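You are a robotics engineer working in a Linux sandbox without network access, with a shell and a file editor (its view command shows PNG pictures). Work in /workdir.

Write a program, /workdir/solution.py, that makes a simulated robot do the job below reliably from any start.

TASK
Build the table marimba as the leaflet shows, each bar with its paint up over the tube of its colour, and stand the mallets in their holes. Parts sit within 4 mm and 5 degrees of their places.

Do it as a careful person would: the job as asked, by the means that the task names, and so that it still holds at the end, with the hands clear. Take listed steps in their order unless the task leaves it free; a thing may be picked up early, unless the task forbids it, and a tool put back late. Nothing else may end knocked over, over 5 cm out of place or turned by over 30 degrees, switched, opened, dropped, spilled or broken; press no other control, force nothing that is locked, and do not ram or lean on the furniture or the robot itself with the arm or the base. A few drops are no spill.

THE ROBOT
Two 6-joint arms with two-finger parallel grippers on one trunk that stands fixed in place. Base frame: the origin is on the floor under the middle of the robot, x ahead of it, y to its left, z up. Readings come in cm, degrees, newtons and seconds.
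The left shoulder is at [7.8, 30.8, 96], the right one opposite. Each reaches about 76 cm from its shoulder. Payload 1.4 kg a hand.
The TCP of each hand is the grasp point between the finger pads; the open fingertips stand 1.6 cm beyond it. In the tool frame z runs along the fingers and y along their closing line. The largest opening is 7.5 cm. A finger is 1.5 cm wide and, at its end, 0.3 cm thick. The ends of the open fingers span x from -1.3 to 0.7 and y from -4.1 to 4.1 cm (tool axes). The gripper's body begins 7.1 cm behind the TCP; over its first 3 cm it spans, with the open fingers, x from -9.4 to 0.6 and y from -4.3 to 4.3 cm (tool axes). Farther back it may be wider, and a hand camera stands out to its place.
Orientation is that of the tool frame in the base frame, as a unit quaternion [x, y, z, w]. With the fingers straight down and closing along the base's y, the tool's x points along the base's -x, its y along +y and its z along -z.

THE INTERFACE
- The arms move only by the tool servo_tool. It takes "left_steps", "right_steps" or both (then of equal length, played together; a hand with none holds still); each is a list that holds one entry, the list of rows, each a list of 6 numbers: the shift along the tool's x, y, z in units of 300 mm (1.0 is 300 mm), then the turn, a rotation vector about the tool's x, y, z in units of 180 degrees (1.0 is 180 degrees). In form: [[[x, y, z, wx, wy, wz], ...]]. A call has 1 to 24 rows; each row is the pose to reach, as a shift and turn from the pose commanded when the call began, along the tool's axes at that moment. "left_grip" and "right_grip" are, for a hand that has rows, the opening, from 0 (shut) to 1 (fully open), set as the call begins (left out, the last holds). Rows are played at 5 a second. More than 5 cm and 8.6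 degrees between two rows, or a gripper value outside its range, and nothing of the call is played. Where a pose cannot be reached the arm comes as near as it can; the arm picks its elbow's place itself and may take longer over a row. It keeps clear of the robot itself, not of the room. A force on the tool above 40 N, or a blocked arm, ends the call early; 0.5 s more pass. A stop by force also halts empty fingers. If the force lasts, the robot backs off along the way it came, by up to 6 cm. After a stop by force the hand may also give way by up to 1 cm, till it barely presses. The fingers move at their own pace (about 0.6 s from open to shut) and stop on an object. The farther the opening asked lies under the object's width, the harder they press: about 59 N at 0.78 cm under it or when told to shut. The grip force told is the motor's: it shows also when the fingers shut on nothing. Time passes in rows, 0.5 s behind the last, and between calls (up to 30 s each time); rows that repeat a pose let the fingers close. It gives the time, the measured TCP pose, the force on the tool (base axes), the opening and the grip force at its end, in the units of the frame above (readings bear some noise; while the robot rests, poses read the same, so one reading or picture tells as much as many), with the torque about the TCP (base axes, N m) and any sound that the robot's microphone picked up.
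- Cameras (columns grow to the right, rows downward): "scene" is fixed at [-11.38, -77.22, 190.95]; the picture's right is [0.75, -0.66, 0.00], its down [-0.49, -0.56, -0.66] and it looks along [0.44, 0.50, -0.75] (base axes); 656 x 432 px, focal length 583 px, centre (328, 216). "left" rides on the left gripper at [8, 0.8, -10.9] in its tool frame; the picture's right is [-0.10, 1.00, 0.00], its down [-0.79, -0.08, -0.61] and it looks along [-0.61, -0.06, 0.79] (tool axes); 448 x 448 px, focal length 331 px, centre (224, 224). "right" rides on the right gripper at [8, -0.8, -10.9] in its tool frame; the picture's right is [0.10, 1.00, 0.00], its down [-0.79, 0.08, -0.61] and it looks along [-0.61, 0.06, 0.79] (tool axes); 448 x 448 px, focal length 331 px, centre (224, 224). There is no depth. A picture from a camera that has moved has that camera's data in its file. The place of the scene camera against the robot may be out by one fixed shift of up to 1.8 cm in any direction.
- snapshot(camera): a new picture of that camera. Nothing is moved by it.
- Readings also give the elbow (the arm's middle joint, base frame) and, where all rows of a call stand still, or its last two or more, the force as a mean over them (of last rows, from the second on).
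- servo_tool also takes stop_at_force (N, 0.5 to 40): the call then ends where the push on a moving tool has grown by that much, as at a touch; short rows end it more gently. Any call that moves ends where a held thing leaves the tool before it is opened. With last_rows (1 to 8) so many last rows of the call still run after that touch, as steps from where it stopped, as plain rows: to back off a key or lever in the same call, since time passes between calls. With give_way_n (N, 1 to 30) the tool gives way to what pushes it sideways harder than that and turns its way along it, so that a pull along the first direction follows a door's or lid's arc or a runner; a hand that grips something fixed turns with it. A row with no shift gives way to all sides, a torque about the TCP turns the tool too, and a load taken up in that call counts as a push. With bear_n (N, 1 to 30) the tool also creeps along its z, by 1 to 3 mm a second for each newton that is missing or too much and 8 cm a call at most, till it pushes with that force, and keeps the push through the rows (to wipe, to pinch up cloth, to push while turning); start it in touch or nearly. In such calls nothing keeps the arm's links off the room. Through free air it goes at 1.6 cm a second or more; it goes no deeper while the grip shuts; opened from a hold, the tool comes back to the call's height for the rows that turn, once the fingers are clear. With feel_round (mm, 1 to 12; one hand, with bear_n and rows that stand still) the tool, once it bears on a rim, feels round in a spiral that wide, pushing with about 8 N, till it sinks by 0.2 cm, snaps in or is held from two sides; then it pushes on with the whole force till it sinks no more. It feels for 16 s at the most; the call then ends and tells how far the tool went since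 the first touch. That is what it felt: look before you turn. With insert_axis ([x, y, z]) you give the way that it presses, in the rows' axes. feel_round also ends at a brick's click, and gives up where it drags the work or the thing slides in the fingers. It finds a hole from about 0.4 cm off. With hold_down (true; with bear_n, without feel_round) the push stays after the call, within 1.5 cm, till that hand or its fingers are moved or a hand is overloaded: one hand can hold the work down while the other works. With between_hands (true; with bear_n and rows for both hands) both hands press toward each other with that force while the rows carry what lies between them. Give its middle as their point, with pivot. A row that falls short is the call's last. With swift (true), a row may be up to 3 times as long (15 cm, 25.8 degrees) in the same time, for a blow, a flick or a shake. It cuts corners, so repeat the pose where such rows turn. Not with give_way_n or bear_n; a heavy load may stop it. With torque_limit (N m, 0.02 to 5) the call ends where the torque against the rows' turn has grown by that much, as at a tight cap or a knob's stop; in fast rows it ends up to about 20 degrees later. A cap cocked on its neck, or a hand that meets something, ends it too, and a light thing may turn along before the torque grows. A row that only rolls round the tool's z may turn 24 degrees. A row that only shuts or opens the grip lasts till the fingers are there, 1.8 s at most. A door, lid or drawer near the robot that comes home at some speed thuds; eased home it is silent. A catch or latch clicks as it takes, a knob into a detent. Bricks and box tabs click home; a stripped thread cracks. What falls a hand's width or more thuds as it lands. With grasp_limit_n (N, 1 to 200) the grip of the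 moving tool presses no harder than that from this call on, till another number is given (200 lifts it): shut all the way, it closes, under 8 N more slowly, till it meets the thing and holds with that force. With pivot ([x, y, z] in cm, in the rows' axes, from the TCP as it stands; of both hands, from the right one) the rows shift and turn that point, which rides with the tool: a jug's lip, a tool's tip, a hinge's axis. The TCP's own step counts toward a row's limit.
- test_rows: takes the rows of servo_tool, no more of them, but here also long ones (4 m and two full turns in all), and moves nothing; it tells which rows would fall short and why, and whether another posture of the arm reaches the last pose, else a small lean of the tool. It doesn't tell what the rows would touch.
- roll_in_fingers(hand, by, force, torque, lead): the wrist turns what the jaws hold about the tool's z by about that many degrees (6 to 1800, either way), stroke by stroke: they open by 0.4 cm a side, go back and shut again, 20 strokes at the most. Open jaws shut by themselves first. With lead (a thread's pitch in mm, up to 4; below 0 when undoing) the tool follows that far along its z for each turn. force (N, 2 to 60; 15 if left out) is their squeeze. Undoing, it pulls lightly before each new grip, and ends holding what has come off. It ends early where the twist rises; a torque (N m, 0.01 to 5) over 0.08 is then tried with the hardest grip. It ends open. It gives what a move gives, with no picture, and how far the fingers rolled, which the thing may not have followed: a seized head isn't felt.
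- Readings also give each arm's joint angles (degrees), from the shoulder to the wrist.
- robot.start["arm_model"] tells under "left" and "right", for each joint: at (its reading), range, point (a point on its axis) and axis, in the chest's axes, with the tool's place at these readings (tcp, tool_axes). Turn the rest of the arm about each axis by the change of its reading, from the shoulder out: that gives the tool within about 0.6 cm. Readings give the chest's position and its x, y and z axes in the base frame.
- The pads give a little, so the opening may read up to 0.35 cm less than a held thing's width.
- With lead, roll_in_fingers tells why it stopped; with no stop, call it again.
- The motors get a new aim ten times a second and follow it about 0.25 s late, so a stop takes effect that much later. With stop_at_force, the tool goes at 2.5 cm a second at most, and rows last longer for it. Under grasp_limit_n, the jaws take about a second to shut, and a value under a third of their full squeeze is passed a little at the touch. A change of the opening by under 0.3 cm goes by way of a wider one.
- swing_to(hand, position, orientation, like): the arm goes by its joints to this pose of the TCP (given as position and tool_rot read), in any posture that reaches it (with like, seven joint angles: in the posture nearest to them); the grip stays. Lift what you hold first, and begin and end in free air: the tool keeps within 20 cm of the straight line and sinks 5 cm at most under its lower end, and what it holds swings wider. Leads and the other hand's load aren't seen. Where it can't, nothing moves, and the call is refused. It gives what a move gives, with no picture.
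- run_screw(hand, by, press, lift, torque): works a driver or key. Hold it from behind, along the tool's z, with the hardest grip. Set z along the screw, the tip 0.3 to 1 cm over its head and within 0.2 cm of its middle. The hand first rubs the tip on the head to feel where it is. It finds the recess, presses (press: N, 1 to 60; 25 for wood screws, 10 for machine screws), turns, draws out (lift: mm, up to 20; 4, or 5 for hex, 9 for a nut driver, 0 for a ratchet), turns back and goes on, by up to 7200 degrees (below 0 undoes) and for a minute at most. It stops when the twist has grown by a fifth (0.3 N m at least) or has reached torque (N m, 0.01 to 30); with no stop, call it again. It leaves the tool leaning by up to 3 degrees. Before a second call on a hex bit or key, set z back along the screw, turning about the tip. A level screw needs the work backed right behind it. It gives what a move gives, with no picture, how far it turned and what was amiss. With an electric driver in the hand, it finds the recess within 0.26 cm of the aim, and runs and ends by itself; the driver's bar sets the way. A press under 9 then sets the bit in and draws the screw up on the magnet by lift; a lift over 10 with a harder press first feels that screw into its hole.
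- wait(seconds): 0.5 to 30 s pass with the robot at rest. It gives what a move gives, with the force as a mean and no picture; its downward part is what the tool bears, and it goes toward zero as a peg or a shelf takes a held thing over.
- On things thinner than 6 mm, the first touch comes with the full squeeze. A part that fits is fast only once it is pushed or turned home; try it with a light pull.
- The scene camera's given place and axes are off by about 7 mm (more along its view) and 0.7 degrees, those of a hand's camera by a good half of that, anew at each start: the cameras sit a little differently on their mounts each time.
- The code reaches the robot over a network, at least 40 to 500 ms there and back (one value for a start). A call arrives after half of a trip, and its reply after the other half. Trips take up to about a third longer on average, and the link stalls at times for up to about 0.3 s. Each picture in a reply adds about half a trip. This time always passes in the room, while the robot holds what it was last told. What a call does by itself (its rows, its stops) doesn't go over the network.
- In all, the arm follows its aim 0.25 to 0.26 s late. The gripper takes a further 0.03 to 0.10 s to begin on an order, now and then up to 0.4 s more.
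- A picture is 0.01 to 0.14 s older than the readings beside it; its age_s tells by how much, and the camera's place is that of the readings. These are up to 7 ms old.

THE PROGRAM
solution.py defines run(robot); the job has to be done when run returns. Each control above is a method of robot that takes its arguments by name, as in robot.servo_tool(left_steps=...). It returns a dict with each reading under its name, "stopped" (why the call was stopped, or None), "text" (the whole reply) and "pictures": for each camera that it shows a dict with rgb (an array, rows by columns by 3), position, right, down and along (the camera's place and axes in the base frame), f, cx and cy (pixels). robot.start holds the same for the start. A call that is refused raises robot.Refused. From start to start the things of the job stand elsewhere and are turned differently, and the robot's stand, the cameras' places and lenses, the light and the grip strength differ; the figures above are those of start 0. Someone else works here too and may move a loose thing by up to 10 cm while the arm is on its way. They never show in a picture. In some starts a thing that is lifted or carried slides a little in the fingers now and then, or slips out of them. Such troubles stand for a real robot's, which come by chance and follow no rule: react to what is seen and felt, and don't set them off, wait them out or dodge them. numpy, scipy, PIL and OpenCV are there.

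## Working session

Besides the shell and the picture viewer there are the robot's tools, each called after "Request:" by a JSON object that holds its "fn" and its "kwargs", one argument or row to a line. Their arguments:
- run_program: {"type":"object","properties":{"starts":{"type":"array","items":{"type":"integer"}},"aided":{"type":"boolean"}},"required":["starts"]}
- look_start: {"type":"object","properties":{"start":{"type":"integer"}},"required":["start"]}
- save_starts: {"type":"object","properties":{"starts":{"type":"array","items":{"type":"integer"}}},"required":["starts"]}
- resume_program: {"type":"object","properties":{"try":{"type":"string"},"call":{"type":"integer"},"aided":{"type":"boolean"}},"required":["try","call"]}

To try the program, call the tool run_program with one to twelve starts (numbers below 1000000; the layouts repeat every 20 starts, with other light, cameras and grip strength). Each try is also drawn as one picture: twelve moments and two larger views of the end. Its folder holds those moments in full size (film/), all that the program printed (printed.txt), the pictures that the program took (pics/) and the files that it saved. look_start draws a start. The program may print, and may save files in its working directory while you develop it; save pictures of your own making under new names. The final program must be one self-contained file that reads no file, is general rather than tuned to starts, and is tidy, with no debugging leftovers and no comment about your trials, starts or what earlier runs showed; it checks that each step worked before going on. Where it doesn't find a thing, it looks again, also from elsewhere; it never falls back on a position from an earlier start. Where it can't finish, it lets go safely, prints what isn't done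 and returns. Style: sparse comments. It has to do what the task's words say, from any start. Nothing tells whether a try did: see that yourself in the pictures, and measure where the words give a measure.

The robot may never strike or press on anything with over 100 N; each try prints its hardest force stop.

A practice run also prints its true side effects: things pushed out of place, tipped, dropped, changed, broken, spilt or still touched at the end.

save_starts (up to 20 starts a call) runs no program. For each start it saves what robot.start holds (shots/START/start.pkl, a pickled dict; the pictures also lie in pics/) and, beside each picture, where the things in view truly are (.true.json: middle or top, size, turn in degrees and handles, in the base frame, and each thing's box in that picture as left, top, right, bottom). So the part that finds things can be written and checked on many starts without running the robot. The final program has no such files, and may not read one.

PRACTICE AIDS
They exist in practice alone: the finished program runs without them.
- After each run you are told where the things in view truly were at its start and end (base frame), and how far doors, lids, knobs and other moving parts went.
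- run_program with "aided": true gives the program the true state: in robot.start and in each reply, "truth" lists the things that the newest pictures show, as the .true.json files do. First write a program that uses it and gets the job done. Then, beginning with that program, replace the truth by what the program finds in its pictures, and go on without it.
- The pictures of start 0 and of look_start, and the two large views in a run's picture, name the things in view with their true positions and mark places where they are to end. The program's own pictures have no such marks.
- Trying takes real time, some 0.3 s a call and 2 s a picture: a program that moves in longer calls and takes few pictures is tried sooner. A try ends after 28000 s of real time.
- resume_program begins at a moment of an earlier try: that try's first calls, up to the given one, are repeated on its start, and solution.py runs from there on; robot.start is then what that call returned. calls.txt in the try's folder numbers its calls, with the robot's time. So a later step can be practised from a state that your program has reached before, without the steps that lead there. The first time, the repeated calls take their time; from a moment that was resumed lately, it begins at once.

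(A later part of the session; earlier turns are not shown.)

```bash
cd /workdir/dev && wc -l src/*.py hooks.py && cat src/a_geo.py src/b_shapes.py
```

```text
  132 src/a_geo.py
  224 src/b_shapes.py
  161 src/c_view.py
  115 src/d_belief.py
   91 src/e_arm.py
  148 src/f_world.py
  185 src/g_motion.py
  245 src/h_hands.py
  194 src/i_job.py
   99 hooks.py
 1594 total
"""Builds the table marimba in the leaflet's order: tubes, rails, bars, mallets.

Lengths are in cm and angles in degrees. Poses are 4 x 4 matrices, or stacks of them.
"""
import itertools
from collections import namedtuple

import cv2
import numpy as np
from scipy.spatial import ConvexHull
from scipy.spatial.transform import Rotation

X, Y, Z = 0, 1, 2
RAD = np.pi / 180
RANDOM = np.random.default_rng(1)


# ---------------------------------------------------------------- poses

def shift(x=0.0, y=0.0, z=0.0):
    p = np.stack(np.broadcast_arrays(x, y, z), -1)
    T = np.zeros(p.shape[:-1] + (4, 4)) + np.eye(4)
    T[..., :3, 3] = p
    return T


def turn(axis, degrees):
    a, i, j = np.radians(degrees), (axis + 1) % 3, (axis + 2) % 3
    T = np.zeros(np.shape(a) + (4, 4)) + np.eye(4)
    T[..., i, i] = T[..., j, j] = np.cos(a)
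    T[..., j, i], T[..., i, j] = np.sin(a), -np.sin(a)
    return T


def pose(rotation, position):
    T = shift(*np.moveaxis(np.asarray(position, float), -1, 0))
    T[..., :3, :3] = rotation.as_matrix()
    return T


def inv(T):
    return np.linalg.inv(T)


def place(T, points):
    return np.asarray(points, float) @ np.swapaxes(T[..., :3, :3], -1, -2) + (T[..., None, :3, 3] if T.ndim > 2 else T[:3, 3])


def exp(twist):
    return pose(Rotation.from_rotvec(twist[..., 3:] * RAD), twist[..., :3])


def log(T):
    return np.concatenate([T[..., :3, 3], Rotation.from_matrix(T[..., :3, :3]).as_rotvec() / RAD], -1)


def adjoint(T):
    R = T[:3, :3]
    return np.block([[R, np.cross(T[:3, 3], R.T).T * RAD], [np.zeros((3, 3)), R]])


def norm(v):
    return np.linalg.norm(v, axis=-1)


def unit(v):
    return v / np.maximum(norm(v), 1e-9)[..., None]


def yaw_of(T):
    return np.arctan2(T[..., Y, X], T[..., X, X]) / RAD


def lean_of(T):
    return np.arccos(np.clip(T[..., Z, Z], -1, 1)) / RAD


def between(A, B, steps):
    """Poses on the straight way from A to B, at the fractions in steps."""
    return A @ exp(np.outer(steps, log(inv(A) @ B)))


def grid(*axes):
    return [a.ravel() for a in np.meshgrid(*axes, indexing='ij')]


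DOWN = turn(Y, 180)


def reaching(heading, tilt):
    """Tool attitude with level jaws, the fingers leaning from straight down toward the heading."""
    return turn(Z, heading) @ turn(Y, -np.asarray(tilt, float)) @ DOWN


# ---------------------------------------------------------------- arm kinematics

UPPER, FORE, WRIST = 26.4, 25.22, 7.4
TOOL = DOWN @ shift(4.4, 0, 16.63)
JOINT_AXES = (Z, Y, Y, Y, X, Z)
JOINT_LOW = np.array([-100, -40, 0, -74, -88, -118])
JOINT_HIGH = np.array([100, 118, 160, 101, 88, 118])
LINKS = (np.eye(4), shift(x=2), shift(z=UPPER), shift(z=FORE), DOWN @ shift(z=-WRIST), np.eye(4))


def joint_frames(base, q):
    frames, T = [], base
    for k, axis in enumerate(JOINT_AXES):
        T = T @ LINKS[k] @ turn(axis, q[..., k])
        frames.append(T)
    return frames + [T @ TOOL]


def forward(base, q):
    return joint_frames(base, q)[-1]


def inverse(base, T):
    """Joint angles for a tool pose, and the room left to the nearest limit (below 0: out of reach)."""
    W = inv(base) @ T @ inv(TOOL)
    yaw = np.arctan2(W[..., Y, 3], W[..., X, 3]) / RAD
    W = turn(Z, -yaw) @ W
    swing = -np.arcsin(np.clip(W[..., Y, Z], -1, 1)) / RAD
    pitch = np.arctan2(-W[..., X, Z], -W[..., Z, Z]) % (2 * np.pi)
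    roll = np.arctan2(W[..., Y, X], W[..., Y, Y]) / RAD
    out, up = W[..., X, 3] - 2 - WRIST * np.sin(pitch), W[..., Z, 3] - WRIST * np.cos(pitch)
    span = np.hypot(out, up)
    bend = np.arccos(np.clip((span ** 2 - UPPER ** 2 - FORE ** 2) / (2 * UPPER * FORE), -1, 1))
    lift = np.arctan2(out, up) - np.arctan2(FORE * np.sin(bend), UPPER + FORE * np.cos(bend))
    q = np.stack([yaw, lift / RAD, bend / RAD, (pitch - lift - bend) / RAD, swing, roll], -1)
    return q, np.minimum(np.minimum(q - JOINT_LOW, JOINT_HIGH - q)[..., [0, 1, 3, 4, 5]].min(-1),
                         np.minimum(5 * (UPPER + FORE - span), JOINT_HIGH[2] - q[..., 2]))


# ---------------------------------------------------------------- shapes

PAINTS = ('red', 'orange', 'yellow', 'green', 'teal', 'blue', 'purple', 'white')
SLOT_Y = (3.5 - np.arange(8)) * 4.4
FEET, SHELF_TOP, BOARD_TOP, BOARD_Y, DOWEL_TOP = 0.2, 9.49, 11.18, 20.0, 12.45
DOWEL_X = {1: 5.48, -1: 3.46}
TUBE_HEIGHT = (7.8, 6.95, 6.22, 5.86, 5.21, 4.67, 4.16, 3.92)
COLLAR, COLLAR_RADIUS = 1.4, 1.95
RAIL_TOP, FELT_TOP, PIN_TOP, END_PIN, RAIL_HOLE = 1.6, 1.88, 3.9, 15.42, 20.03
BAR_LENGTH = 19 - 0.8 * np.arange(8)
BAR_WIDTH, BAR_TOP = 3.53, 1.16
MALLET_HALF, MALLET_HEAD, MALLET_LEVEL, MALLET_DEPTH = 9.4, 8.1, 2.3, 3.95
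FACES = 14


def ring(radius, z, count, x=0.0, y=0.0):
    a = np.arange(count) * 2 * np.pi / count
    return np.c_[x + radius * np.cos(a), y + radius * np.sin(a), np.full(count, z)]


def corners(x0, x1, y0, y1, z):
    return np.array([[x0, y0, z], [x1, y0, z], [x1, y1, z], [x0, y1, z]], float)


class Solids:
    """Convex bodies, each as its planes and a ball round it."""

    def __init__(self, planes=(), balls=()):
        self.planes, self.balls = np.reshape(planes, (-1, FACES, 4)), np.reshape(balls, (-1, 4))

    @staticmethod
    def hull(points):
        planes = np.unique(ConvexHull(points).equations.round(5), axis=0)
        assert len(planes) <= FACES
        middle = (points.min(0) + points.max(0)) / 2
        return Solids(np.resize(planes, (FACES, 4)), [*middle, norm(points - middle).max()])

    @staticmethod
    def join(many):
        many = [Solids(), *many]
        return Solids(np.concatenate([s.planes for s in many]), np.concatenate([s.balls for s in many]))

    def moved(self, T, grow=0.0):
        return Solids(self.planes @ inv(T) - [0, 0, 0, grow], np.c_[place(T, self.balls[:, :3]), self.balls[:, 3] + grow])

    def hide(self, points):
        """Which points are hidden from an eye at the origin."""
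        centre, radius = self.balls[:, :3], self.balls[:, 3]
        along = unit(points) @ centre.T
        i, k = np.nonzero(((centre ** 2).sum(1) - along ** 2 < radius ** 2) & (along - radius < norm(points)[:, None]))
        rate = (self.planes[k, :, :3] @ points[i, :, None])[..., 0]
        t = -(self.planes[k, :, 3] + 0.03) / np.where(abs(rate) < 1e-9, 1e-9, rate)
        hit = np.where(rate < 0, t, 0).max(1, initial=0) < np.where(rate >= 0, t, 1).min(1, initial=1)
        return np.bincount(i[hit], minlength=len(points)) > 0

    def distance(self, points, radii, most=3.0):
        """The least gap between the bodies and each set of balls in a stack."""
        flat = points.reshape(-1, 3)
        radii = np.broadcast_to(radii, points.shape[:-1]).ravel()
        gap = np.full(len(flat), most)
        low, high = flat.min(0), flat.max(0)
        for planes, ball in zip(self.planes, self.balls):
            if norm(ball[:3] - np.clip(ball[:3], low, high)) < ball[3] + radii.max() + most:
                i = np.nonzero(((flat - ball[:3]) ** 2).sum(1) < (ball[3] + radii + most) ** 2)[0]
                gap[i] = np.minimum(gap[i], (planes[:, :3] @ flat[i].T + planes[:, 3:]).max(0) - radii[i])
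        return gap.reshape(points.shape[:-1]).min(-1)


class Shape:
    """What a thing shows (edges, round outlines, coloured spots), the room that it fills, and its holes or tip (probes)."""

    def __init__(self):
        self.edges, self.rods, self.balls, self.probes = np.zeros((0, 2, 3)), [], [], []
        self.spots, self.colours = np.zeros((0, 3)), np.zeros(0, str)
        self.solids, self.fences, self.skin = Solids(), Solids(), np.zeros((0, 3))

    def path(self, points, closed=True, step=0.25):
        points = np.asarray(points, float)
        for a, b in list(zip(points, np.roll(points, -1, 0)))[:None if closed else -1]:
            n = max(1, round(norm(b - a) / step))
            middles = a + np.outer((np.arange(n) + 0.5) / n, b - a)
            self.edges = np.r_[self.edges, np.stack([middles, np.tile((b - a) / n, (n, 1))], 1)]

    def circle(self, radius, z, count=32, x=0.0, y=0.0):
        self.path(ring(radius / np.cos(np.pi / count), z, count, x, y), step=9)

    def fill(self, points, opaque=True):
        if opaque:
            self.solids = Solids.join([self.solids, Solids.hull(points)])
        self.fences = Solids.join([self.fences, Solids.hull(points)])
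        self.skin = np.r_[self.skin, points]

    def prism(self, base, height, step=0.25):
        top = base + [0, 0, height]
        self.fill(np.r_[base, top])
        self.path(base, step=step)
        self.path(top, step=step)
        for a, b in zip(base, top):
            self.path([a, b], False)

    def rod(self, radius, z0, z1, x=0.0, y=0.0, opaque=None):
        count = max(3, round((z1 - z0) / 0.3))
        self.rods += [(x, y, z0 + (z1 - z0) * (k + 0.5) / count, radius, (z1 - z0) / count) for k in range(count)]
        if opaque is not None:
            self.fill(np.r_[ring(radius, z0, 12, x, y), ring(radius, z1, 12, x, y)], opaque)

    def paint(self, colour, points):
        self.spots, self.colours = np.r_[self.spots, points], np.r_[self.colours, [colour] * len(points)]

    def outline(self, eye):
        """Edge points and the step along the edge at each, as seen from the eye."""
        found = [self.edges]
        if self.rods:
            rods = np.array(self.rods)
            to_eye = (eye - rods[:, :3]) * [1, 1, 0]
            c = np.minimum(rods[:, 3] / norm(to_eye), 1)[:, None]
            for side in (1, -1):
                out = c * unit(to_eye) + side * np.sqrt(1 - c * c) * np.cross([0, 0, 1], unit(to_eye))
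                found.append(np.stack([rods[:, :3] + rods[:, 3:4] * out, rods[:, 4:] * [0, 0, side]], 1))
        for centre, radius in self.balls:
            c, to_eye = radius / norm(eye - centre), unit(eye - centre)
            u = unit(np.cross(to_eye, [0.3, 0.5, 0.8]))
            out = ring(radius * np.sqrt(max(1 - c * c, 0)), 0, 32) @ [u, np.cross(to_eye, u), to_eye]
            found.append(np.stack([centre + c * radius * to_eye + out, np.cross(to_eye, out) * np.pi / 16], 1))
        return np.moveaxis(np.concatenate(found), 1, 0)


def frame_shape():
    s = Shape()
    for side, half in ((1, 7.6), (-1, 5.63)):
        s.prism(corners(-half, half, side * 19, side * 21, FEET), BOARD_TOP - FEET, 0.35)
        s.circle(0.55, BOARD_TOP, 16, 0, side * BOARD_Y)
        for x in (DOWEL_X[side], -DOWEL_X[side]):
            s.rod(0.3, BOARD_TOP, DOWEL_TOP - 0.3, x, side * BOARD_Y)
            s.fill(np.r_[ring(0.35, BOARD_TOP, 4, x, side * BOARD_Y), ring(0.35, DOWEL_TOP, 4, x, side * BOARD_Y)], False)
        s.paint('wood', [[-half, side * BOARD_Y, z] for z in (2, 5, 8, 10)])
    s.prism(corners(-2.8, 2.8, -19, 19, SHELF_TOP - 0.96), 0.96, 0.5)
    s.prism(corners(-4.96, 4.96, -19, 19, FEET), 1.35, 0.6)
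    front = np.array([[1, 0, 0, 0], [-0.05, 1, 0, 0], [0, 0, 1, 0], [-6.36, 0, 0, 1]]).T
    s.prism(place(front, corners(0, 0.95, -19, 19, 7.39)), 3.06, 0.5)
    for k, y in enumerate(SLOT_Y):
        s.circle(1.725 - 0.048 * k, SHELF_TOP, 32, 0, y)
        diamond = np.array([[0, 1.58, 0], [0, 0, 1.03], [0, -1.58, 0], [0, 0, -1.03]])
        s.path(place(front, diamond + [0, y, 8.79]), step=0.35)
        s.paint(PAINTS[k], place(front, diamond * 0.35 + [0, y, 8.79]))
        s.paint('wood', [[-3.5, y, FEET + 1.35]])
    return s


def tube_shape(k):
    s, top = Shape(), TUBE_HEIGHT[k]
    for radius, z in ((COLLAR_RADIUS, top), (1.375 - 0.05 * k, top), (COLLAR_RADIUS, top - COLLAR), (1.57 - 0.05 * k, 0)):
        s.circle(radius, z)
    s.probes.append([0, 0, 0])
    s.rod(COLLAR_RADIUS, top - COLLAR, top, opaque=True)
    s.rod(1.69 - 0.05 * k, 0.2, top - COLLAR, opaque=True)
    s.paint(PAINTS[k], np.r_[ring(1.65 - 0.025 * k, top, 10), ring(COLLAR_RADIUS, top - 0.6, 10)])
    s.paint('bamboo', np.r_[ring(1.69 - 0.05 * k, (top - COLLAR) / 2, 6), ring(1.69 - 0.05 * k, 0.7, 6), [[0, 0, top]]])
    return s


def rail_shape(sides=(1, -1)):
    s, reach = Shape(), np.array([-(-1 in sides), 1 in sides])
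    s.prism(corners(-0.7, 0.7, *21.3 * reach, 0), RAIL_TOP, 0.4)
    s.prism(corners(-0.5, 0.5, *18 * reach, RAIL_TOP), FELT_TOP - RAIL_TOP, 0.5)
    for side in sides:
        s.circle(0.33, RAIL_TOP, 12, 0, side * RAIL_HOLE)
        s.paint('wood', [[x, side * y, RAIL_TOP] for x in (-0.45, 0.45) for y in (18.6, 19.3, 20.8)])
        s.probes.append([0, side * RAIL_HOLE, 0])
        for y in side * SLOT_Y[:4] * END_PIN / SLOT_Y[0]:
            s.rod(0.15, FELT_TOP, PIN_TOP - 0.2, 0, y)
            s.fill(np.r_[ring(0.2, FELT_TOP, 4, 0, y), ring(0.2, PIN_TOP, 4, 0, y)], False)
            s.paint('felt', [[0, y - 1.4, FELT_TOP], [0, y + 1.4, FELT_TOP]])
    return s


def bar_shape(k):
    s, half, w = Shape(), BAR_LENGTH[k] / 2, BAR_WIDTH / 2
    s.prism(corners(-half, half, -w, w, 0), BAR_TOP)
    for side in (1, -1):
        s.path([[side * (half - 2.4), -w, BAR_TOP], [side * (half - 2.4), w, BAR_TOP]], False)
        s.circle(0.28, BAR_TOP, 10, side * 0.556 * half)
        s.probes.append([side * 0.556 * half, 0, 0])
        s.paint(PAINTS[k], corners(side * (half - 1.8), side * (half - 0.6), -1.1, 1.1, BAR_TOP))
        s.paint('rosewood', corners(side * (half - 3.1), side * 1.5, -1.1, 1.1, BAR_TOP))
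    return s


def mallet_shape():
    s = Shape()
    s.rod(0.5, 0.4 - MALLET_HALF, MALLET_HEAD - 1.2, opaque=True)
    s.probes.append([0, 0, -MALLET_HALF])
    s.balls = [(np.array([0, 0, MALLET_HEAD]), 1.25), (np.array([0, 0, 0.5 - MALLET_HALF]), 0.5)]
    s.fill(np.r_[ring(1.2, MALLET_HEAD, 6), [[0, 0, MALLET_HEAD - 1.2], [0, 0, MALLET_HEAD + 1.2]]])
    s.paint('rubber', np.r_[ring(1.2, MALLET_HEAD, 8), ring(0.85, MALLET_HEAD + 0.85, 6), ring(0.85, MALLET_HEAD - 0.85, 6)])
    s.paint('beech', np.concatenate([ring(0.5, z, 4) for z in (-8.5, -7, -3, 0, 3, 6.3)]))
    return s


def rest_shape():
    s = Shape()
    s.prism(corners(-6.9, 6.9, -1.6, 1.6, 0), 0.4)
    for x, y in itertools.product((-5.5, 5.5), (-1.05, 1.05)):
        s.prism(corners(x - 0.5, x + 0.5, y - 0.5, y + 0.5, 0.4), 2.2)
    s.paint('beech', np.r_[corners(-5.5, 5.5, -1.05, 1.05, 2.6), corners(-3, 3, -1.2, 1.2, 0.4)])
    return s


FINGER = np.array([[0.84, 2.27, -5.5], [0.57, 0.75, -1.15], [0.55, 0.27, 1.6], [0.47, 0.02, 1.6], [-0.55, 0.02, 1.6],
                   [-1.68, 0.01, 0.37], [-3.1, 0.1, -1.33], [-6.1, 0.09, -3.83],
                   [0.6, 0.2, -5.5], [-7.5, 0.1, -5.5], [-7.5, 2.2, -5.5], [-0.55, 0.25, 1.6]])


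def finger_shape(opening):
    s = Shape()
    for side in (1, -1):
        f = (FINGER + [0, opening / 2, 0]) * [1, side, 1]
        s.fill(f[[1, 2, 3, 4, 5, 6, 8, 11]])
        s.fill(f[[0, 1, 6, 7, 8, 9, 10]])
        s.path(f[:8], False, 0.12)
    s.fill(np.r_[corners(-9.4, 0.9, -4.6, 4.6, -5.6), corners(-9.4, 0.9, -4.6, 4.6, -13)])
    return s
```

Request:
{"fn": "run_program", "kwargs": {
  "starts": [0,8]
}}

```text
start 0: the program ran to its end; ended at 425 s after 362 calls; force stops 0; side effects: marimba bar yellow is still touched; picture: runs/016_start0/film.png
truly, at the start (base frame, cm): marimba frame middle [63.3, -0.7, 80.5], turned -99.0 degrees; pin rail middle [44.7, -1.2, 76.2], turned -94.0 degrees; marimba mallet middle [38.4, 13.9, 76.6], turned -3.0 degrees; pin rail middle [49.2, -1.0, 76.2], turned -90.0 degrees; marimba mallet middle [37.8, -10.4, 76.6], turned -5.0 degrees; red-rimmed bamboo tube middle [45.0, 32.7, 78.2], turned -89.0 degrees; red-tipped marimba bar middle [64.4, 35.8, 74.9], turned 2.0 degrees; orange-rimmed bamboo tube middle [44.0, 25.2, 77.8], turned -90.0 degrees; orange-tipped marimba bar middle [72.7, -38.0, 74.9], turned 9.0 degrees; yellow-rimmed bamboo tube middle [44.0, -38.4, 77.4], turned -90.0 degrees; yellow-tipped marimba bar middle [50.6, 35.3, 74.9], turned 1.0 degrees; green-rimmed bamboo tube middle [42.5, 48.1, 77.2], turned -69.0 degrees; green-tipped marimba bar middle [72.1, 34.0, 74.9], turned -10.0 degrees; teal-rimmed bamboo tube middle [38.6, -26.9, 76.9], turned -80.0 degrees; teal-tipped marimba bar middle [50.4, -34.3, 74.9], turned 3.0 degrees; blue-rimmed bamboo tube middle [39.2, 30.8, 76.6], turned -90.0 degrees
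truly, at the end (base frame, cm): marimba frame middle [63.3, -0.7, 80.5], turned -99.0 degrees; pin rail middle [67.7, -1.4, 87.4], turned -102.0 degrees; marimba mallet middle [38.4, 13.9, 76.6], turned -3.0 degrees; pin rail middle [58.9, 0.0, 87.4], turned -97.0 degrees; marimba mallet middle [37.8, -10.4, 76.6], turned -5.0 degrees; red-rimmed bamboo tube middle [65.8, 14.5, 81.3], turned -143.0 degrees; red-tipped marimba bar middle [64.4, 35.8, 74.9], turned 2.0 degrees; orange-rimmed bamboo tube middle [65.1, 10.2, 81.7], turned -105.0 degrees; orange-tipped marimba bar middle [72.7, -38.0, 74.9], turned 9.0 degrees; yellow-rimmed bamboo tube middle [64.4, 5.8, 82.1], turned -44.0 degrees; yellow-tipped marimba bar middle [48.7, 30.4, 76.7], turned 3.0 degrees; green-rimmed bamboo tube middle [63.6, 1.5, 82.3], turned -121.0 degrees; green-tipped marimba bar middle [72.1, 34.0, 74.9], turned -10.0 degrees; teal-rimmed bamboo tube middle [62.9, -2.8, 82.6], turned -50.0 degrees; teal-tipped marimba bar middle [50.4, -34.3, 74.9], turned 3.0 degrees; blue-rimmed bamboo tube middle [62.2, -7.1, 82.9], turned -108.0 degrees
~~~~~~~^^
  File "solution.py", line 1483, in build
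    self.recover()
    ~~~~~~~~~~~~^^
  File "solution.py", line 1574, in g
    try: return f(w, *a, **k)
                ~^^^^^^^^^^^^
  File "solution.py", line 1461, in recover
    raise RuntimeError('still holding')
RuntimeError: still holding

start 8: the program ran to its end; ended at 490 s after 347 calls; force stops 0; side effects: marimba bar purple is still touched; picture: runs/016_start8/film.png
truly, at the start (base frame, cm): marimba frame middle [57.8, 11.9, 80.5], turned -92.0 degrees; pin rail middle [41.1, 14.2, 76.2], turned -90.0 degrees; marimba mallet middle [33.8, 24.9, 76.6], turned 10.0 degrees; pin rail middle [44.9, 14.7, 76.2], turned -91.0 degrees; marimba mallet middle [34.1, 1.4, 76.6], turned 8.0 degrees; red-rimmed bamboo tube middle [39.7, 52.4, 78.2], turned -91.0 degrees; red-tipped marimba bar middle [59.2, 50.8, 74.9], turned 0.0 degrees; orange-rimmed bamboo tube middle [36.3, 38.6, 77.8], turned -77.0 degrees; orange-tipped marimba bar middle [76.4, -19.7, 74.9], turned 0.0 degrees; yellow-rimmed bamboo tube middle [37.1, -23.4, 77.4], turned -84.0 degrees; yellow-tipped marimba bar middle [46.3, 50.5, 74.9], turned 5.0 degrees; green-rimmed bamboo tube middle [38.4, 63.1, 77.2], turned -119.0 degrees; green-tipped marimba bar middle [67.0, 52.4, 74.9], turned -12.0 degrees; teal-rimmed bamboo tube middle [34.1, -11.8, 76.9], turned -91.0 degrees; teal-tipped marimba bar middle [45.7, -20.2, 74.9], turned 8.0 degrees; blue-rimmed bamboo tube middle [34.7, 46.2, 76.6], turned -109.0 degrees
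truly, at the end (base frame, cm): marimba frame middle [57.8, 11.9, 80.5], turned -92.0 degrees; pin rail middle [62.2, 11.7, 87.4], turned -95.0 degrees; marimba mallet middle [33.8, 24.9, 76.6], turned 10.0 degrees; pin rail middle [53.3, 12.0, 87.4], turned -90.0 degrees; marimba mallet middle [34.1, 1.4, 76.6], turned 8.0 degrees; red-rimmed bamboo tube middle [58.4, 27.3, 81.3], turned -82.0 degrees; red-tipped marimba bar middle [59.2, 50.8, 74.9], turned 0.0 degrees; orange-rimmed bamboo tube middle [58.3, 22.9, 81.7], turned -107.0 degrees; orange-tipped marimba bar middle [76.4, -19.7, 74.9], turned 0.0 degrees; yellow-rimmed bamboo tube middle [58.1, 18.5, 82.1], turned -91.0 degrees; yellow-tipped marimba bar middle [58.1, 18.5, 88.0], turned -93.0 degrees; green-rimmed bamboo tube middle [57.8, 14.1, 82.3], turned -177.0 degrees; green-tipped marimba bar middle [67.0, 52.4, 74.9], turned -12.0 degrees; teal-rimmed bamboo tube middle [57.6, 9.7, 82.6], turned -83.0 degrees; teal-tipped marimba bar middle [45.7, -20.2, 74.9], turned 8.0 degrees; blue-rimmed bamboo tube middle [57.5, 5.3, 82.9], turned 172.0 degrees
~~~~~~~^^
  File "solution.py", line 1483, in build
    self.recover()
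    ~~~~~~~~~~~~^^
  File "solution.py", line 1574, in g
    try: return f(w, *a, **k)
                ~^^^^^^^^^^^^
  File "solution.py", line 1461, in recover
    raise RuntimeError('still holding')
RuntimeError: still holding
```

```bash
cd /workdir/dev && cat src/c_view.py src/d_belief.py src/e_arm.py
```

```text
# ---------------------------------------------------------------- pictures

# hue and its spread; the range of saturation; the range of saturation plus brightness against the table (logarithms)
COLOURS = {
    'red': (4, 11, 0.3, 9, 0.5, 9), 'orange': (33, 8, 0.4, 9, 0.85, 9), 'yellow': (55, 8, 0.45, 9, 0.85, 9),
    'green': (145, 20, 0.25, 9, 0.1, 9), 'teal': (180, 11, 0.35, 9, 0.3, 9), 'blue': (207, 11, 0.3, 9, 0, 9),
    'purple': (275, 24, 0.22, 9, -0.2, 9), 'white': (0, 999, -1, 0.3, 0.38, 9), 'felt': (138, 20, 0.18, 9, -0.6, 0.6),
    'wood': (25, 11, 0.22, 0.9, -0.2, 0.95), 'rosewood': (-5, 25, 0.03, 0.5, -0.5, 0.7), 'bamboo': (53, 13, 0.12, 9, -1.5, 0.8),
    'beech': (42, 8, 0.22, 0.7, 0.1, 1.1), 'rubber': (0, 999, -1, 0.28, -9, -0.15),
}

Fit = namedtuple('Fit', 'twist doubt length edges spots colour paint surprise')


def strength(change):
    grey = change.mean(-1)
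    return np.sqrt(grey ** 2 + 4 * ((change - grey[..., None]) ** 2).mean(-1))


class View:
    """One picture, with the maps of edges and colours that shapes are matched against."""

    def __init__(self, picture):
        self.f, self.centre = picture['f'], np.array([picture['cx'], picture['cy']]) - 0.5
        self.image = cv2.GaussianBlur(picture['rgb'].astype(np.float32) + 20, (0, 0), 0.6)
        self.size = np.array(self.image.shape[1::-1])
        self.free = np.ones(self.image.shape[:2], np.uint8)
        self.tint, self.maps = np.zeros(3, np.float32), {}

    def project(self, points):
        return points[..., :2] / np.maximum(points[..., 2:], 0.5) * self.f + self.centre

    def rays(self, pixels):
        return np.c_[(pixels - self.centre) / self.f, np.ones(len(pixels))]

    def shows(self, points, border=4):
        pixels = self.project(points)
        return (points[..., Z] > 2) & (pixels > border).all(-1) & (pixels < self.size - 1 - border).all(-1)

    def index(self, points):
        x, y = np.moveaxis(np.clip(self.project(points) + 0.5, 0, self.size - 1).astype(int), -1, 0)
        return y, x

    def cover(self, points):
        cv2.fillConvexPoly(self.free, cv2.convexHull(self.project(points).astype(np.int32)), 0)

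    def neutral(self, chart):
        chart = chart * self.free
        chart[..., [0, -1], :] = chart[..., [0, -1]] = 0
        return chart

    def colour(self, name, grow=0):
        """From -1 to 1: how much each pixel, or the best one near it, looks like the colour."""
        if grow:
            if (name, grow) not in self.maps:
                self.maps[name, grow] = cv2.dilate(cv2.erode(self.colour(name), np.ones((2, 2))), np.ones((2 * grow + 2,) * 2))
            return self.maps[name, grow]
        if 'hue' not in self.maps:
            r, g, b = cv2.split(np.log(self.image) - self.tint)
            u, v = r - (g + b) / 2, (g - b) * 0.866
            self.maps['hue'] = np.arctan2(v, u) / RAD, np.hypot(u, v), np.hypot(u, v) + np.maximum(np.maximum(r, g), b)
        if name not in self.maps:
            (hue, sat, glow), (mean, spread, s0, s1, l0, l1) = self.maps['hue'], COLOURS[name]
            room = np.minimum(2 * (1.25 - abs((hue - mean + 180) % 360 - 180) / spread), np.minimum(glow - l0, l1 - glow) / 0.12)
            self.maps[name] = self.neutral(np.clip(np.minimum(room, np.minimum(sat - s0, s1 - sat) / 0.07), -1, 1).astype(np.float32))
        return self.maps[name]

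    def ridges(self, blur):
        """Edges in eight directions, smeared, less their surroundings."""
        if 'edges' not in self.maps:
            r, g, b = cv2.split(np.log(self.image))
            slopes = [(cv2.Sobel(c, -1, 1, 0) / 8, cv2.Sobel(c, -1, 0, 1) / 8) for c in ((r + g + b) / 3, (r - b) * 0.8, (r + b - 2 * g) * 0.5)]
            xx, xy, yy = (sum(s[i] * s[j] for s in slopes) for i, j in ((0, 0), (0, 1), (1, 1)))
            across = [np.sqrt(abs(xx * c * c + xy * (2 * c * s) + yy * s * s)) for c, s, _ in ring(1, 0, 16)[:8].tolist()]
            self.maps['edges'] = [np.clip((across[k] - 1.2 * across[k - 4]) / 0.06, 0, 1) * self.free for k in range(8)]
        if blur not in self.maps:
            wide = [cv2.GaussianBlur(cv2.dilate(e, np.ones((2 * blur + 1,) * 2)), (0, 0), blur) for e in self.maps['edges']]
            self.maps[blur] = self.neutral(np.array([w - 0.7 * cv2.blur(w, (14 * blur + 1,) * 2) for w in wide]))
        return self.maps[blur]

    def edges(self, shape, T, others):
        """The shape's edge points in sight: places on it, pixels, normals in the picture, weights."""
        points, steps = shape.outline(inv(T)[:3, 3])
        seen = place(T, points)
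        i = np.nonzero(self.shows(seen))[0]
        i = i[~Solids.join([others, shape.solids.moved(T)]).hide(seen[i])]
        pixels = self.project(seen[i])
        along = (self.project(place(T, points[i] + steps[i] / 100)) - pixels) * 100
        return points[i], pixels, unit(along[:, ::-1] * [1, -1]), np.minimum(norm(along) / 4, 1)

    def spots(self, shape, T, others):
        seen = place(T, shape.spots)
        i = np.nonzero(self.shows(seen))[0]
        return i[~Solids.join([others, shape.solids.moved(T)]).hide(seen[i])]

    def colour_score(self, shape, spots, poses, grow=0):
        """The sum of the spots' likeness to their colours, for each pose."""
        score = np.zeros(len(poses))
        for name in set(shape.colours[spots]):
            score += self.colour(name, grow)[self.index(place(poses, shape.spots[spots][shape.colours[spots] == name]))].sum(1)
        return score

    def match(self, pixels, normals, reach):
        """The way along each normal to the likeliest edge, and that edge's strength."""
        k = np.arange(-reach - 0.5, reach + 0.6, 0.5)
        line = pixels[:, None] + k[:, None] * normals[:, None]
        strip = sum(cv2.remap(self.image, (line + side * normals[:, None, ::-1] * [1, -1]).astype(np.float32), None,
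                              cv2.INTER_LINEAR, borderMode=cv2.BORDER_REPLICATE) for side in (-1.2, 0, 1.2))
        g, k = strength((strip[:, 2:] - strip[:, :-2]) / strip.mean(1, keepdims=True)), k[1:-1]
        peaks = np.where((g[:, 1:-1] >= g[:, 2:]) & (g[:, 1:-1] > g[:, :-2]), g[:, 1:-1], 0)
        j = 1 + (np.minimum(peaks, 0.15 + 0.2 * peaks) * np.exp(-(k[1:-1] / reach) ** 2)).argmax(1)
        i = np.arange(len(pixels))
        left, middle, right = g[i, j - 1], g[i, j], g[i, j + 1]
        return k[j] + np.clip((left - right) / np.minimum(left - 2 * middle + right, -1e-6), -1, 1) / 4, peaks[i, j - 1]

    def slopes(self, T, points, normals):
        """How far each edge point moves along its normal for a small twist of the pose."""
        seen = place(T, points)
        pull = np.c_[normals, -(normals * seen[:, :2]).sum(1) / seen[:, Z]] * self.f / seen[:, 2:] @ T[:3, :3]
        return np.c_[pull, np.cross(points, pull) * RAD]

    def search(self, shape, T, doubt, others, seeded):
        """The twist of the pose, within the doubt, that lays the shape best on the edges and colours."""
        points, _, normals, weights = self.edges(shape, T, others)
        if weights.sum() < 8:
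            return np.zeros(6)
        slopes = self.slopes(T, points, normals) * np.sqrt(weights / weights.sum())[:, None]
        root = np.linalg.cholesky(np.linalg.inv(np.linalg.inv(doubt) + seeded * slopes.T @ slopes / 12))
        reach = np.linalg.norm(slopes @ root)
        i = np.searchsorted(np.cumsum(weights), (np.arange(140) + 0.5) / 140 * weights.sum())
        points, ways = points[i], np.round(np.arctan2(normals[i, 1], normals[i, 0]) / np.pi * 8).astype(int) % 8
        spots = self.spots(shape, T, others)
        best, scale, count = np.zeros((1, 6)), 1.0, 1200 if reach > 5 else 360
        while reach * scale > 0.7:
            tries = np.r_[best, np.repeat(best, count // len(best), 0) + RANDOM.normal(size=(count, 6)) * scale * 1.2]
            poses = T @ exp(tries @ root.T)
            score = 60 * self.ridges(3 if reach * scale > 5 else 1)[(ways, *self.index(place(poses, points)))].mean(1)
            score += self.colour_score(shape, spots, poses) * min(1, 16 / max(len(spots), 1)) - (tries ** 2).sum(1) / 2
            best, scale, count = tries[np.argsort(-score)[:20]], scale * 0.55, 360
        return root @ best[0]

    def fit(self, shape, T, doubt, others, seeded=False):
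        """Fits the shape near the pose; None if too little of it is in sight."""
        twist, trust = self.search(shape, T, doubt, others, seeded), np.linalg.inv(doubt)
        for reach in (4, 3, 2):
            now = T @ exp(twist)
            points, pixels, normals, weights = self.edges(shape, now, others)
            if weights.sum() < 8:
                return None
            gaps, peaks = self.match(pixels, normals, reach)
            slopes, step = self.slopes(now, points, normals), np.zeros(6)
            for _ in range(5):
                w = weights * np.minimum(peaks / 0.1, 1) / (1 + ((gaps - slopes @ step) * 3 / reach) ** 2) ** 2
                known = slopes.T @ (slopes * w[:, None]) + trust
                step = np.linalg.solve(known, slopes.T @ (w * gaps) - trust @ twist)
            twist = log(exp(twist) @ exp(step))
        hits = weights * np.minimum(peaks / 0.08, 1) * (abs(gaps - slopes @ step) < 0.8)
        spots = self.spots(shape, now, others)
        likeness = [self.colour_score(shape, s, now[None])[0] / max(len(s), 2) for s in (spots, spots[shape.colours[spots] == shape.colours[:1]])]
        return Fit(twist, np.linalg.inv(known), weights.sum(), hits.sum() / weights.sum(), len(spots), *likeness, twist @ trust @ twist)

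# ---------------------------------------------------------------- what is where

class Belief:
    """A Kalman filter over the errors of the arms, the cameras and the things."""

    def __init__(self):
        self.nodes, self.P = [], np.zeros((0, 0))

    def add(self, node):
        self.nodes.append(node)
        self.P = np.pad(self.P, (0, 6))
        return slice(len(self.P) - 6, len(self.P))

    def fade(self, slot, keep, noise):
        self.P[slot] *= keep
        self.P[:, slot] *= keep
        self.P[slot, slot] += noise

    def link(self, thing, camera):
        """How the errors bear on the thing's pose as the camera sees it, and the doubt about that pose."""
        A = adjoint(inv(thing.world())) @ (thing.jacobian() - camera.jacobian())
        return A, A @ self.P @ A.T + spread(0.02, 0.12)

    def learn(self, A, doubt, fit):
        gain = self.P @ A.T @ np.linalg.inv(doubt)
        self.P = self.P - gain @ (doubt - fit.doubt) @ gain.T
        self.P = (self.P + self.P.T) / 2
        change = gain @ fit.twist
        for node in self.nodes:
            node.correct(change[node.slot])


def spread(move, rotate):
    return np.diag(np.r_[np.broadcast_to(move, 3), np.broadcast_to(rotate, 3)] ** 2.0)


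class Node:
    """A pose that rides on another one."""

    def __init__(self, belief, parent, T, noise):
        self.belief, self.slot = belief, belief.add(self)
        self.attach(parent, T, noise)

    def attach(self, parent, T, noise):
        self.parent, self.T = parent, T
        self.belief.fade(self.slot, 0, noise)

    def loosen(self, noise):
        self.belief.fade(self.slot, 1, noise)

    def world(self):
        return self.parent.world() @ self.T if self.parent else self.T

    def jacobian(self):
        J = self.parent.jacobian() if self.parent else np.zeros((6, len(self.belief.P)))
        J[:, self.slot] = adjoint(self.world())
        return J

    def correct(self, change):
        self.T = self.T @ exp(change)


class Joints:
    """The tool's pose by the joint readings, their unknown offsets and the play of the first joint."""
    PLAY = 0.17

    def __init__(self, belief, base, q):
        self.belief, self.slot, self.base, self.q = belief, belief.add(self), base, q
        self.offset, self.play = np.zeros(6), 0.0
        belief.fade(self.slot, 0, np.diag([0.7, 0.8, 1.0, 2.5, 2.5, 2.5]) ** 2)

    def move(self, q):
        self.play = np.clip(self.play - (q[0] - self.q[0]), -self.PLAY, self.PLAY)
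        self.q = q

    def true(self):
        return self.q + self.offset + [self.play, 0, 0, 0, 0, 0]

    def world(self):
        return forward(self.base, self.true())

    def jacobian(self):
        J = np.zeros((6, len(self.belief.P)))
        J[:, self.slot] = np.array([adjoint(T)[:, 3 + a] for T, a in zip(joint_frames(self.base, self.true()), JOINT_AXES)]).T
        return J

    def correct(self, change):
        self.offset = self.offset + change


class Thing(Node):
    def __init__(self, belief, kind, number, shape):
        super().__init__(belief, None, np.eye(4), 0)
        self.kind, self.number, self.shape = kind, number, shape
        self.name = f'{PAINTS[number]} {kind}' if kind in ('tube', 'bar') else kind
        self.found = False

    def level_doubt(self, move, rotate):
        """Doubts that are given along the parent's axes, in the thing's own."""
        axes = np.kron(np.eye(2), self.T[:3, :3])
        return axes.T @ spread(move, rotate) @ axes

    def set_on(self, parent, T, move, rotate):
        self.T, self.found = T, True
        self.attach(parent, T, self.level_doubt(move, rotate))

    def slide(self, move, rotate):
        """It may have slid in the fingers that hold it."""
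        A = adjoint(inv(self.T))
        self.loosen(A @ spread(move, rotate) @ A.T)

    def nudge(self, move, rotate):
        """It may have slid on what it stands on."""
        self.loosen(self.level_doubt((move, move, 0), (0, 0, rotate)))

# ---------------------------------------------------------------- arms

FULL_OPENING = 7.5
MOUNT_TURN = {1: (-28.47, -31.36, 91.82), -1: (-30.58, -27.7, 81.12)}
DRAG = np.array([0.28, 1.0, 0.47, 0.45, 0.36, 0.32])  # joint friction: how far each joint trails its command
SAG = np.array([0, 0.1, 0.2, 0, 0, 0])


def camera_pose(picture):
    return pose(Rotation.from_matrix(np.c_[picture['right'], picture['down'], picture['along']]), picture['position'])


def tool_pose(reply, name):
    return pose(Rotation.from_quat(reply[name + '_tool_rot']), reply[name + '_position'])


def camera_mount(side):
    return exp(np.r_[8, 0.8 * side, -10.9, MOUNT_TURN[side]])


def hand_balls(opening, side):
    """Balls (x, y, z, radius) that fill the hand, in the tool's frame."""
    edges = [(0, 1, 4), (1, 2, 5), (3, 8, 8), (4, 5, 3), (5, 7, 5), (11, 10, 6), (0, 10, 4)]
    finger = np.concatenate([np.linspace(FINGER[a], FINGER[b], n) for a, b, n in edges]) + [0, opening / 2, 0]
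    body = np.c_[tuple(grid([-0.9, -4.4, -7.9], [-2.9, 0, 2.9], [-7.8, -11]))]
    camera = place(camera_mount(side), np.c_[tuple(grid([-1.4, 0, 1.4], [-1.4, 1.4], [-0.6, -1.7]))])
    parts = ((np.r_[finger, finger * [1, -1, 1]], 0), (body, 1.9), (camera, 1.2),
             ([[5.5, 0.4 * side, -12], [2.5, 0, -12]], 1.5), ([[-4.4, 0, -15.5]], 4.2))
    return np.concatenate([np.c_[points, np.full(len(points), radius)] for points, radius in parts])


class Arm:
    def __init__(self, belief, start, name):
        self.name, self.side = name, 1 if name == 'left' else -1
        self.base = shift(6, 30 * self.side, 96)
        self.command = tool_pose(start, name)
        self.mount = camera_mount(self.side)
        self.joints = Joints(belief, self.base, inverse(self.base, self.command)[0])
        self.hand = Node(belief, self.joints, np.eye(4), spread(0.2, 0.3))
        self.camera = Node(belief, self.hand, self.mount, spread(0.4, 0.3))
        self.held, self.fingers_seen, self.lead, self.sag = None, 0, np.zeros(6), SAG
        self.read(start)

    def read(self, reply):
        self.opening, self.force = reply[self.name + '_width'], np.array(reply[self.name + '_force'])
        self.moved_to(tool_pose(reply, self.name))

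    def moved_to(self, reading):
        """Takes a new reading. What the offsets don't explain is known less well the farther the arm went."""
        q = inverse(self.base, reading)[0]
        way = abs(q - self.joints.q).max()
        keep = np.exp(-way / 30 - min(way, 0.5) / 25)
        self.joints.move(q)
        self.hand.T = exp(keep * log(self.hand.T))
        self.hand.belief.fade(self.hand.slot, keep, (1 - keep ** 2) * spread(0.2, 0.3))

    def trim(self, wanted):
        """Learns from a move through free air how far the joints give under their load."""
        self.sag = SAG + np.clip(self.sag - SAG + 0.5 * (self.joints.true() - wanted), -1.5, 1.5)

    def pose(self):
        return self.hand.world()

    def solve(self, T):
        """True joint angles for true hand poses, and the room to the limits of the motors."""
        q, room = inverse(self.base, T @ inv(self.hand.T))
        motor = q - self.joints.offset
        room = np.minimum(room, np.minimum(motor - JOINT_LOW, JOINT_HIGH - motor)[..., [0, 1, 3, 4, 5]].min(-1))
        return q, room

    def at(self, q):
        return forward(self.base, q) @ self.hand.T

    def balls(self, T, opening=None):
        """Centres and radii of the balls that fill the arm at a stack of hand poses."""
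        hand = hand_balls(self.opening if opening is None else opening, self.side)
        frames = joint_frames(self.base, self.solve(T)[0])
        elbow, wrist, swivel = (frames[k][..., :3, 3] for k in (2, 3, 4))
        links = [swivel, (swivel + wrist) / 2] + [wrist + (elbow - wrist) * t for t in np.linspace(0, 1, 6)]
        return np.concatenate([place(T, hand[:, :3]), np.stack(links, -2)], -2), np.r_[hand[:, 3], [4.2] * len(links)]

    def commands(self, path):
        """Tool poses to command for a path of true joint angles. Each joint's command leads it by its friction."""
        way, true, play = [], self.joints.true(), np.array([self.joints.play, 0, 0, 0, 0, 0])
        for q in path:
            going = abs(q - true) > 0.02
            self.lead, true = np.where(going, np.sign(q - true), self.lead), np.where(going, q, true)
            play[0] = -Joints.PLAY * self.lead[0] if going[0] else play[0]
            way.append(true - self.joints.offset - play - self.sag + self.lead * DRAG)
        return forward(self.base, np.maximum(way + way[-1:], np.where(np.arange(6) == 2, 4, -999)))
```

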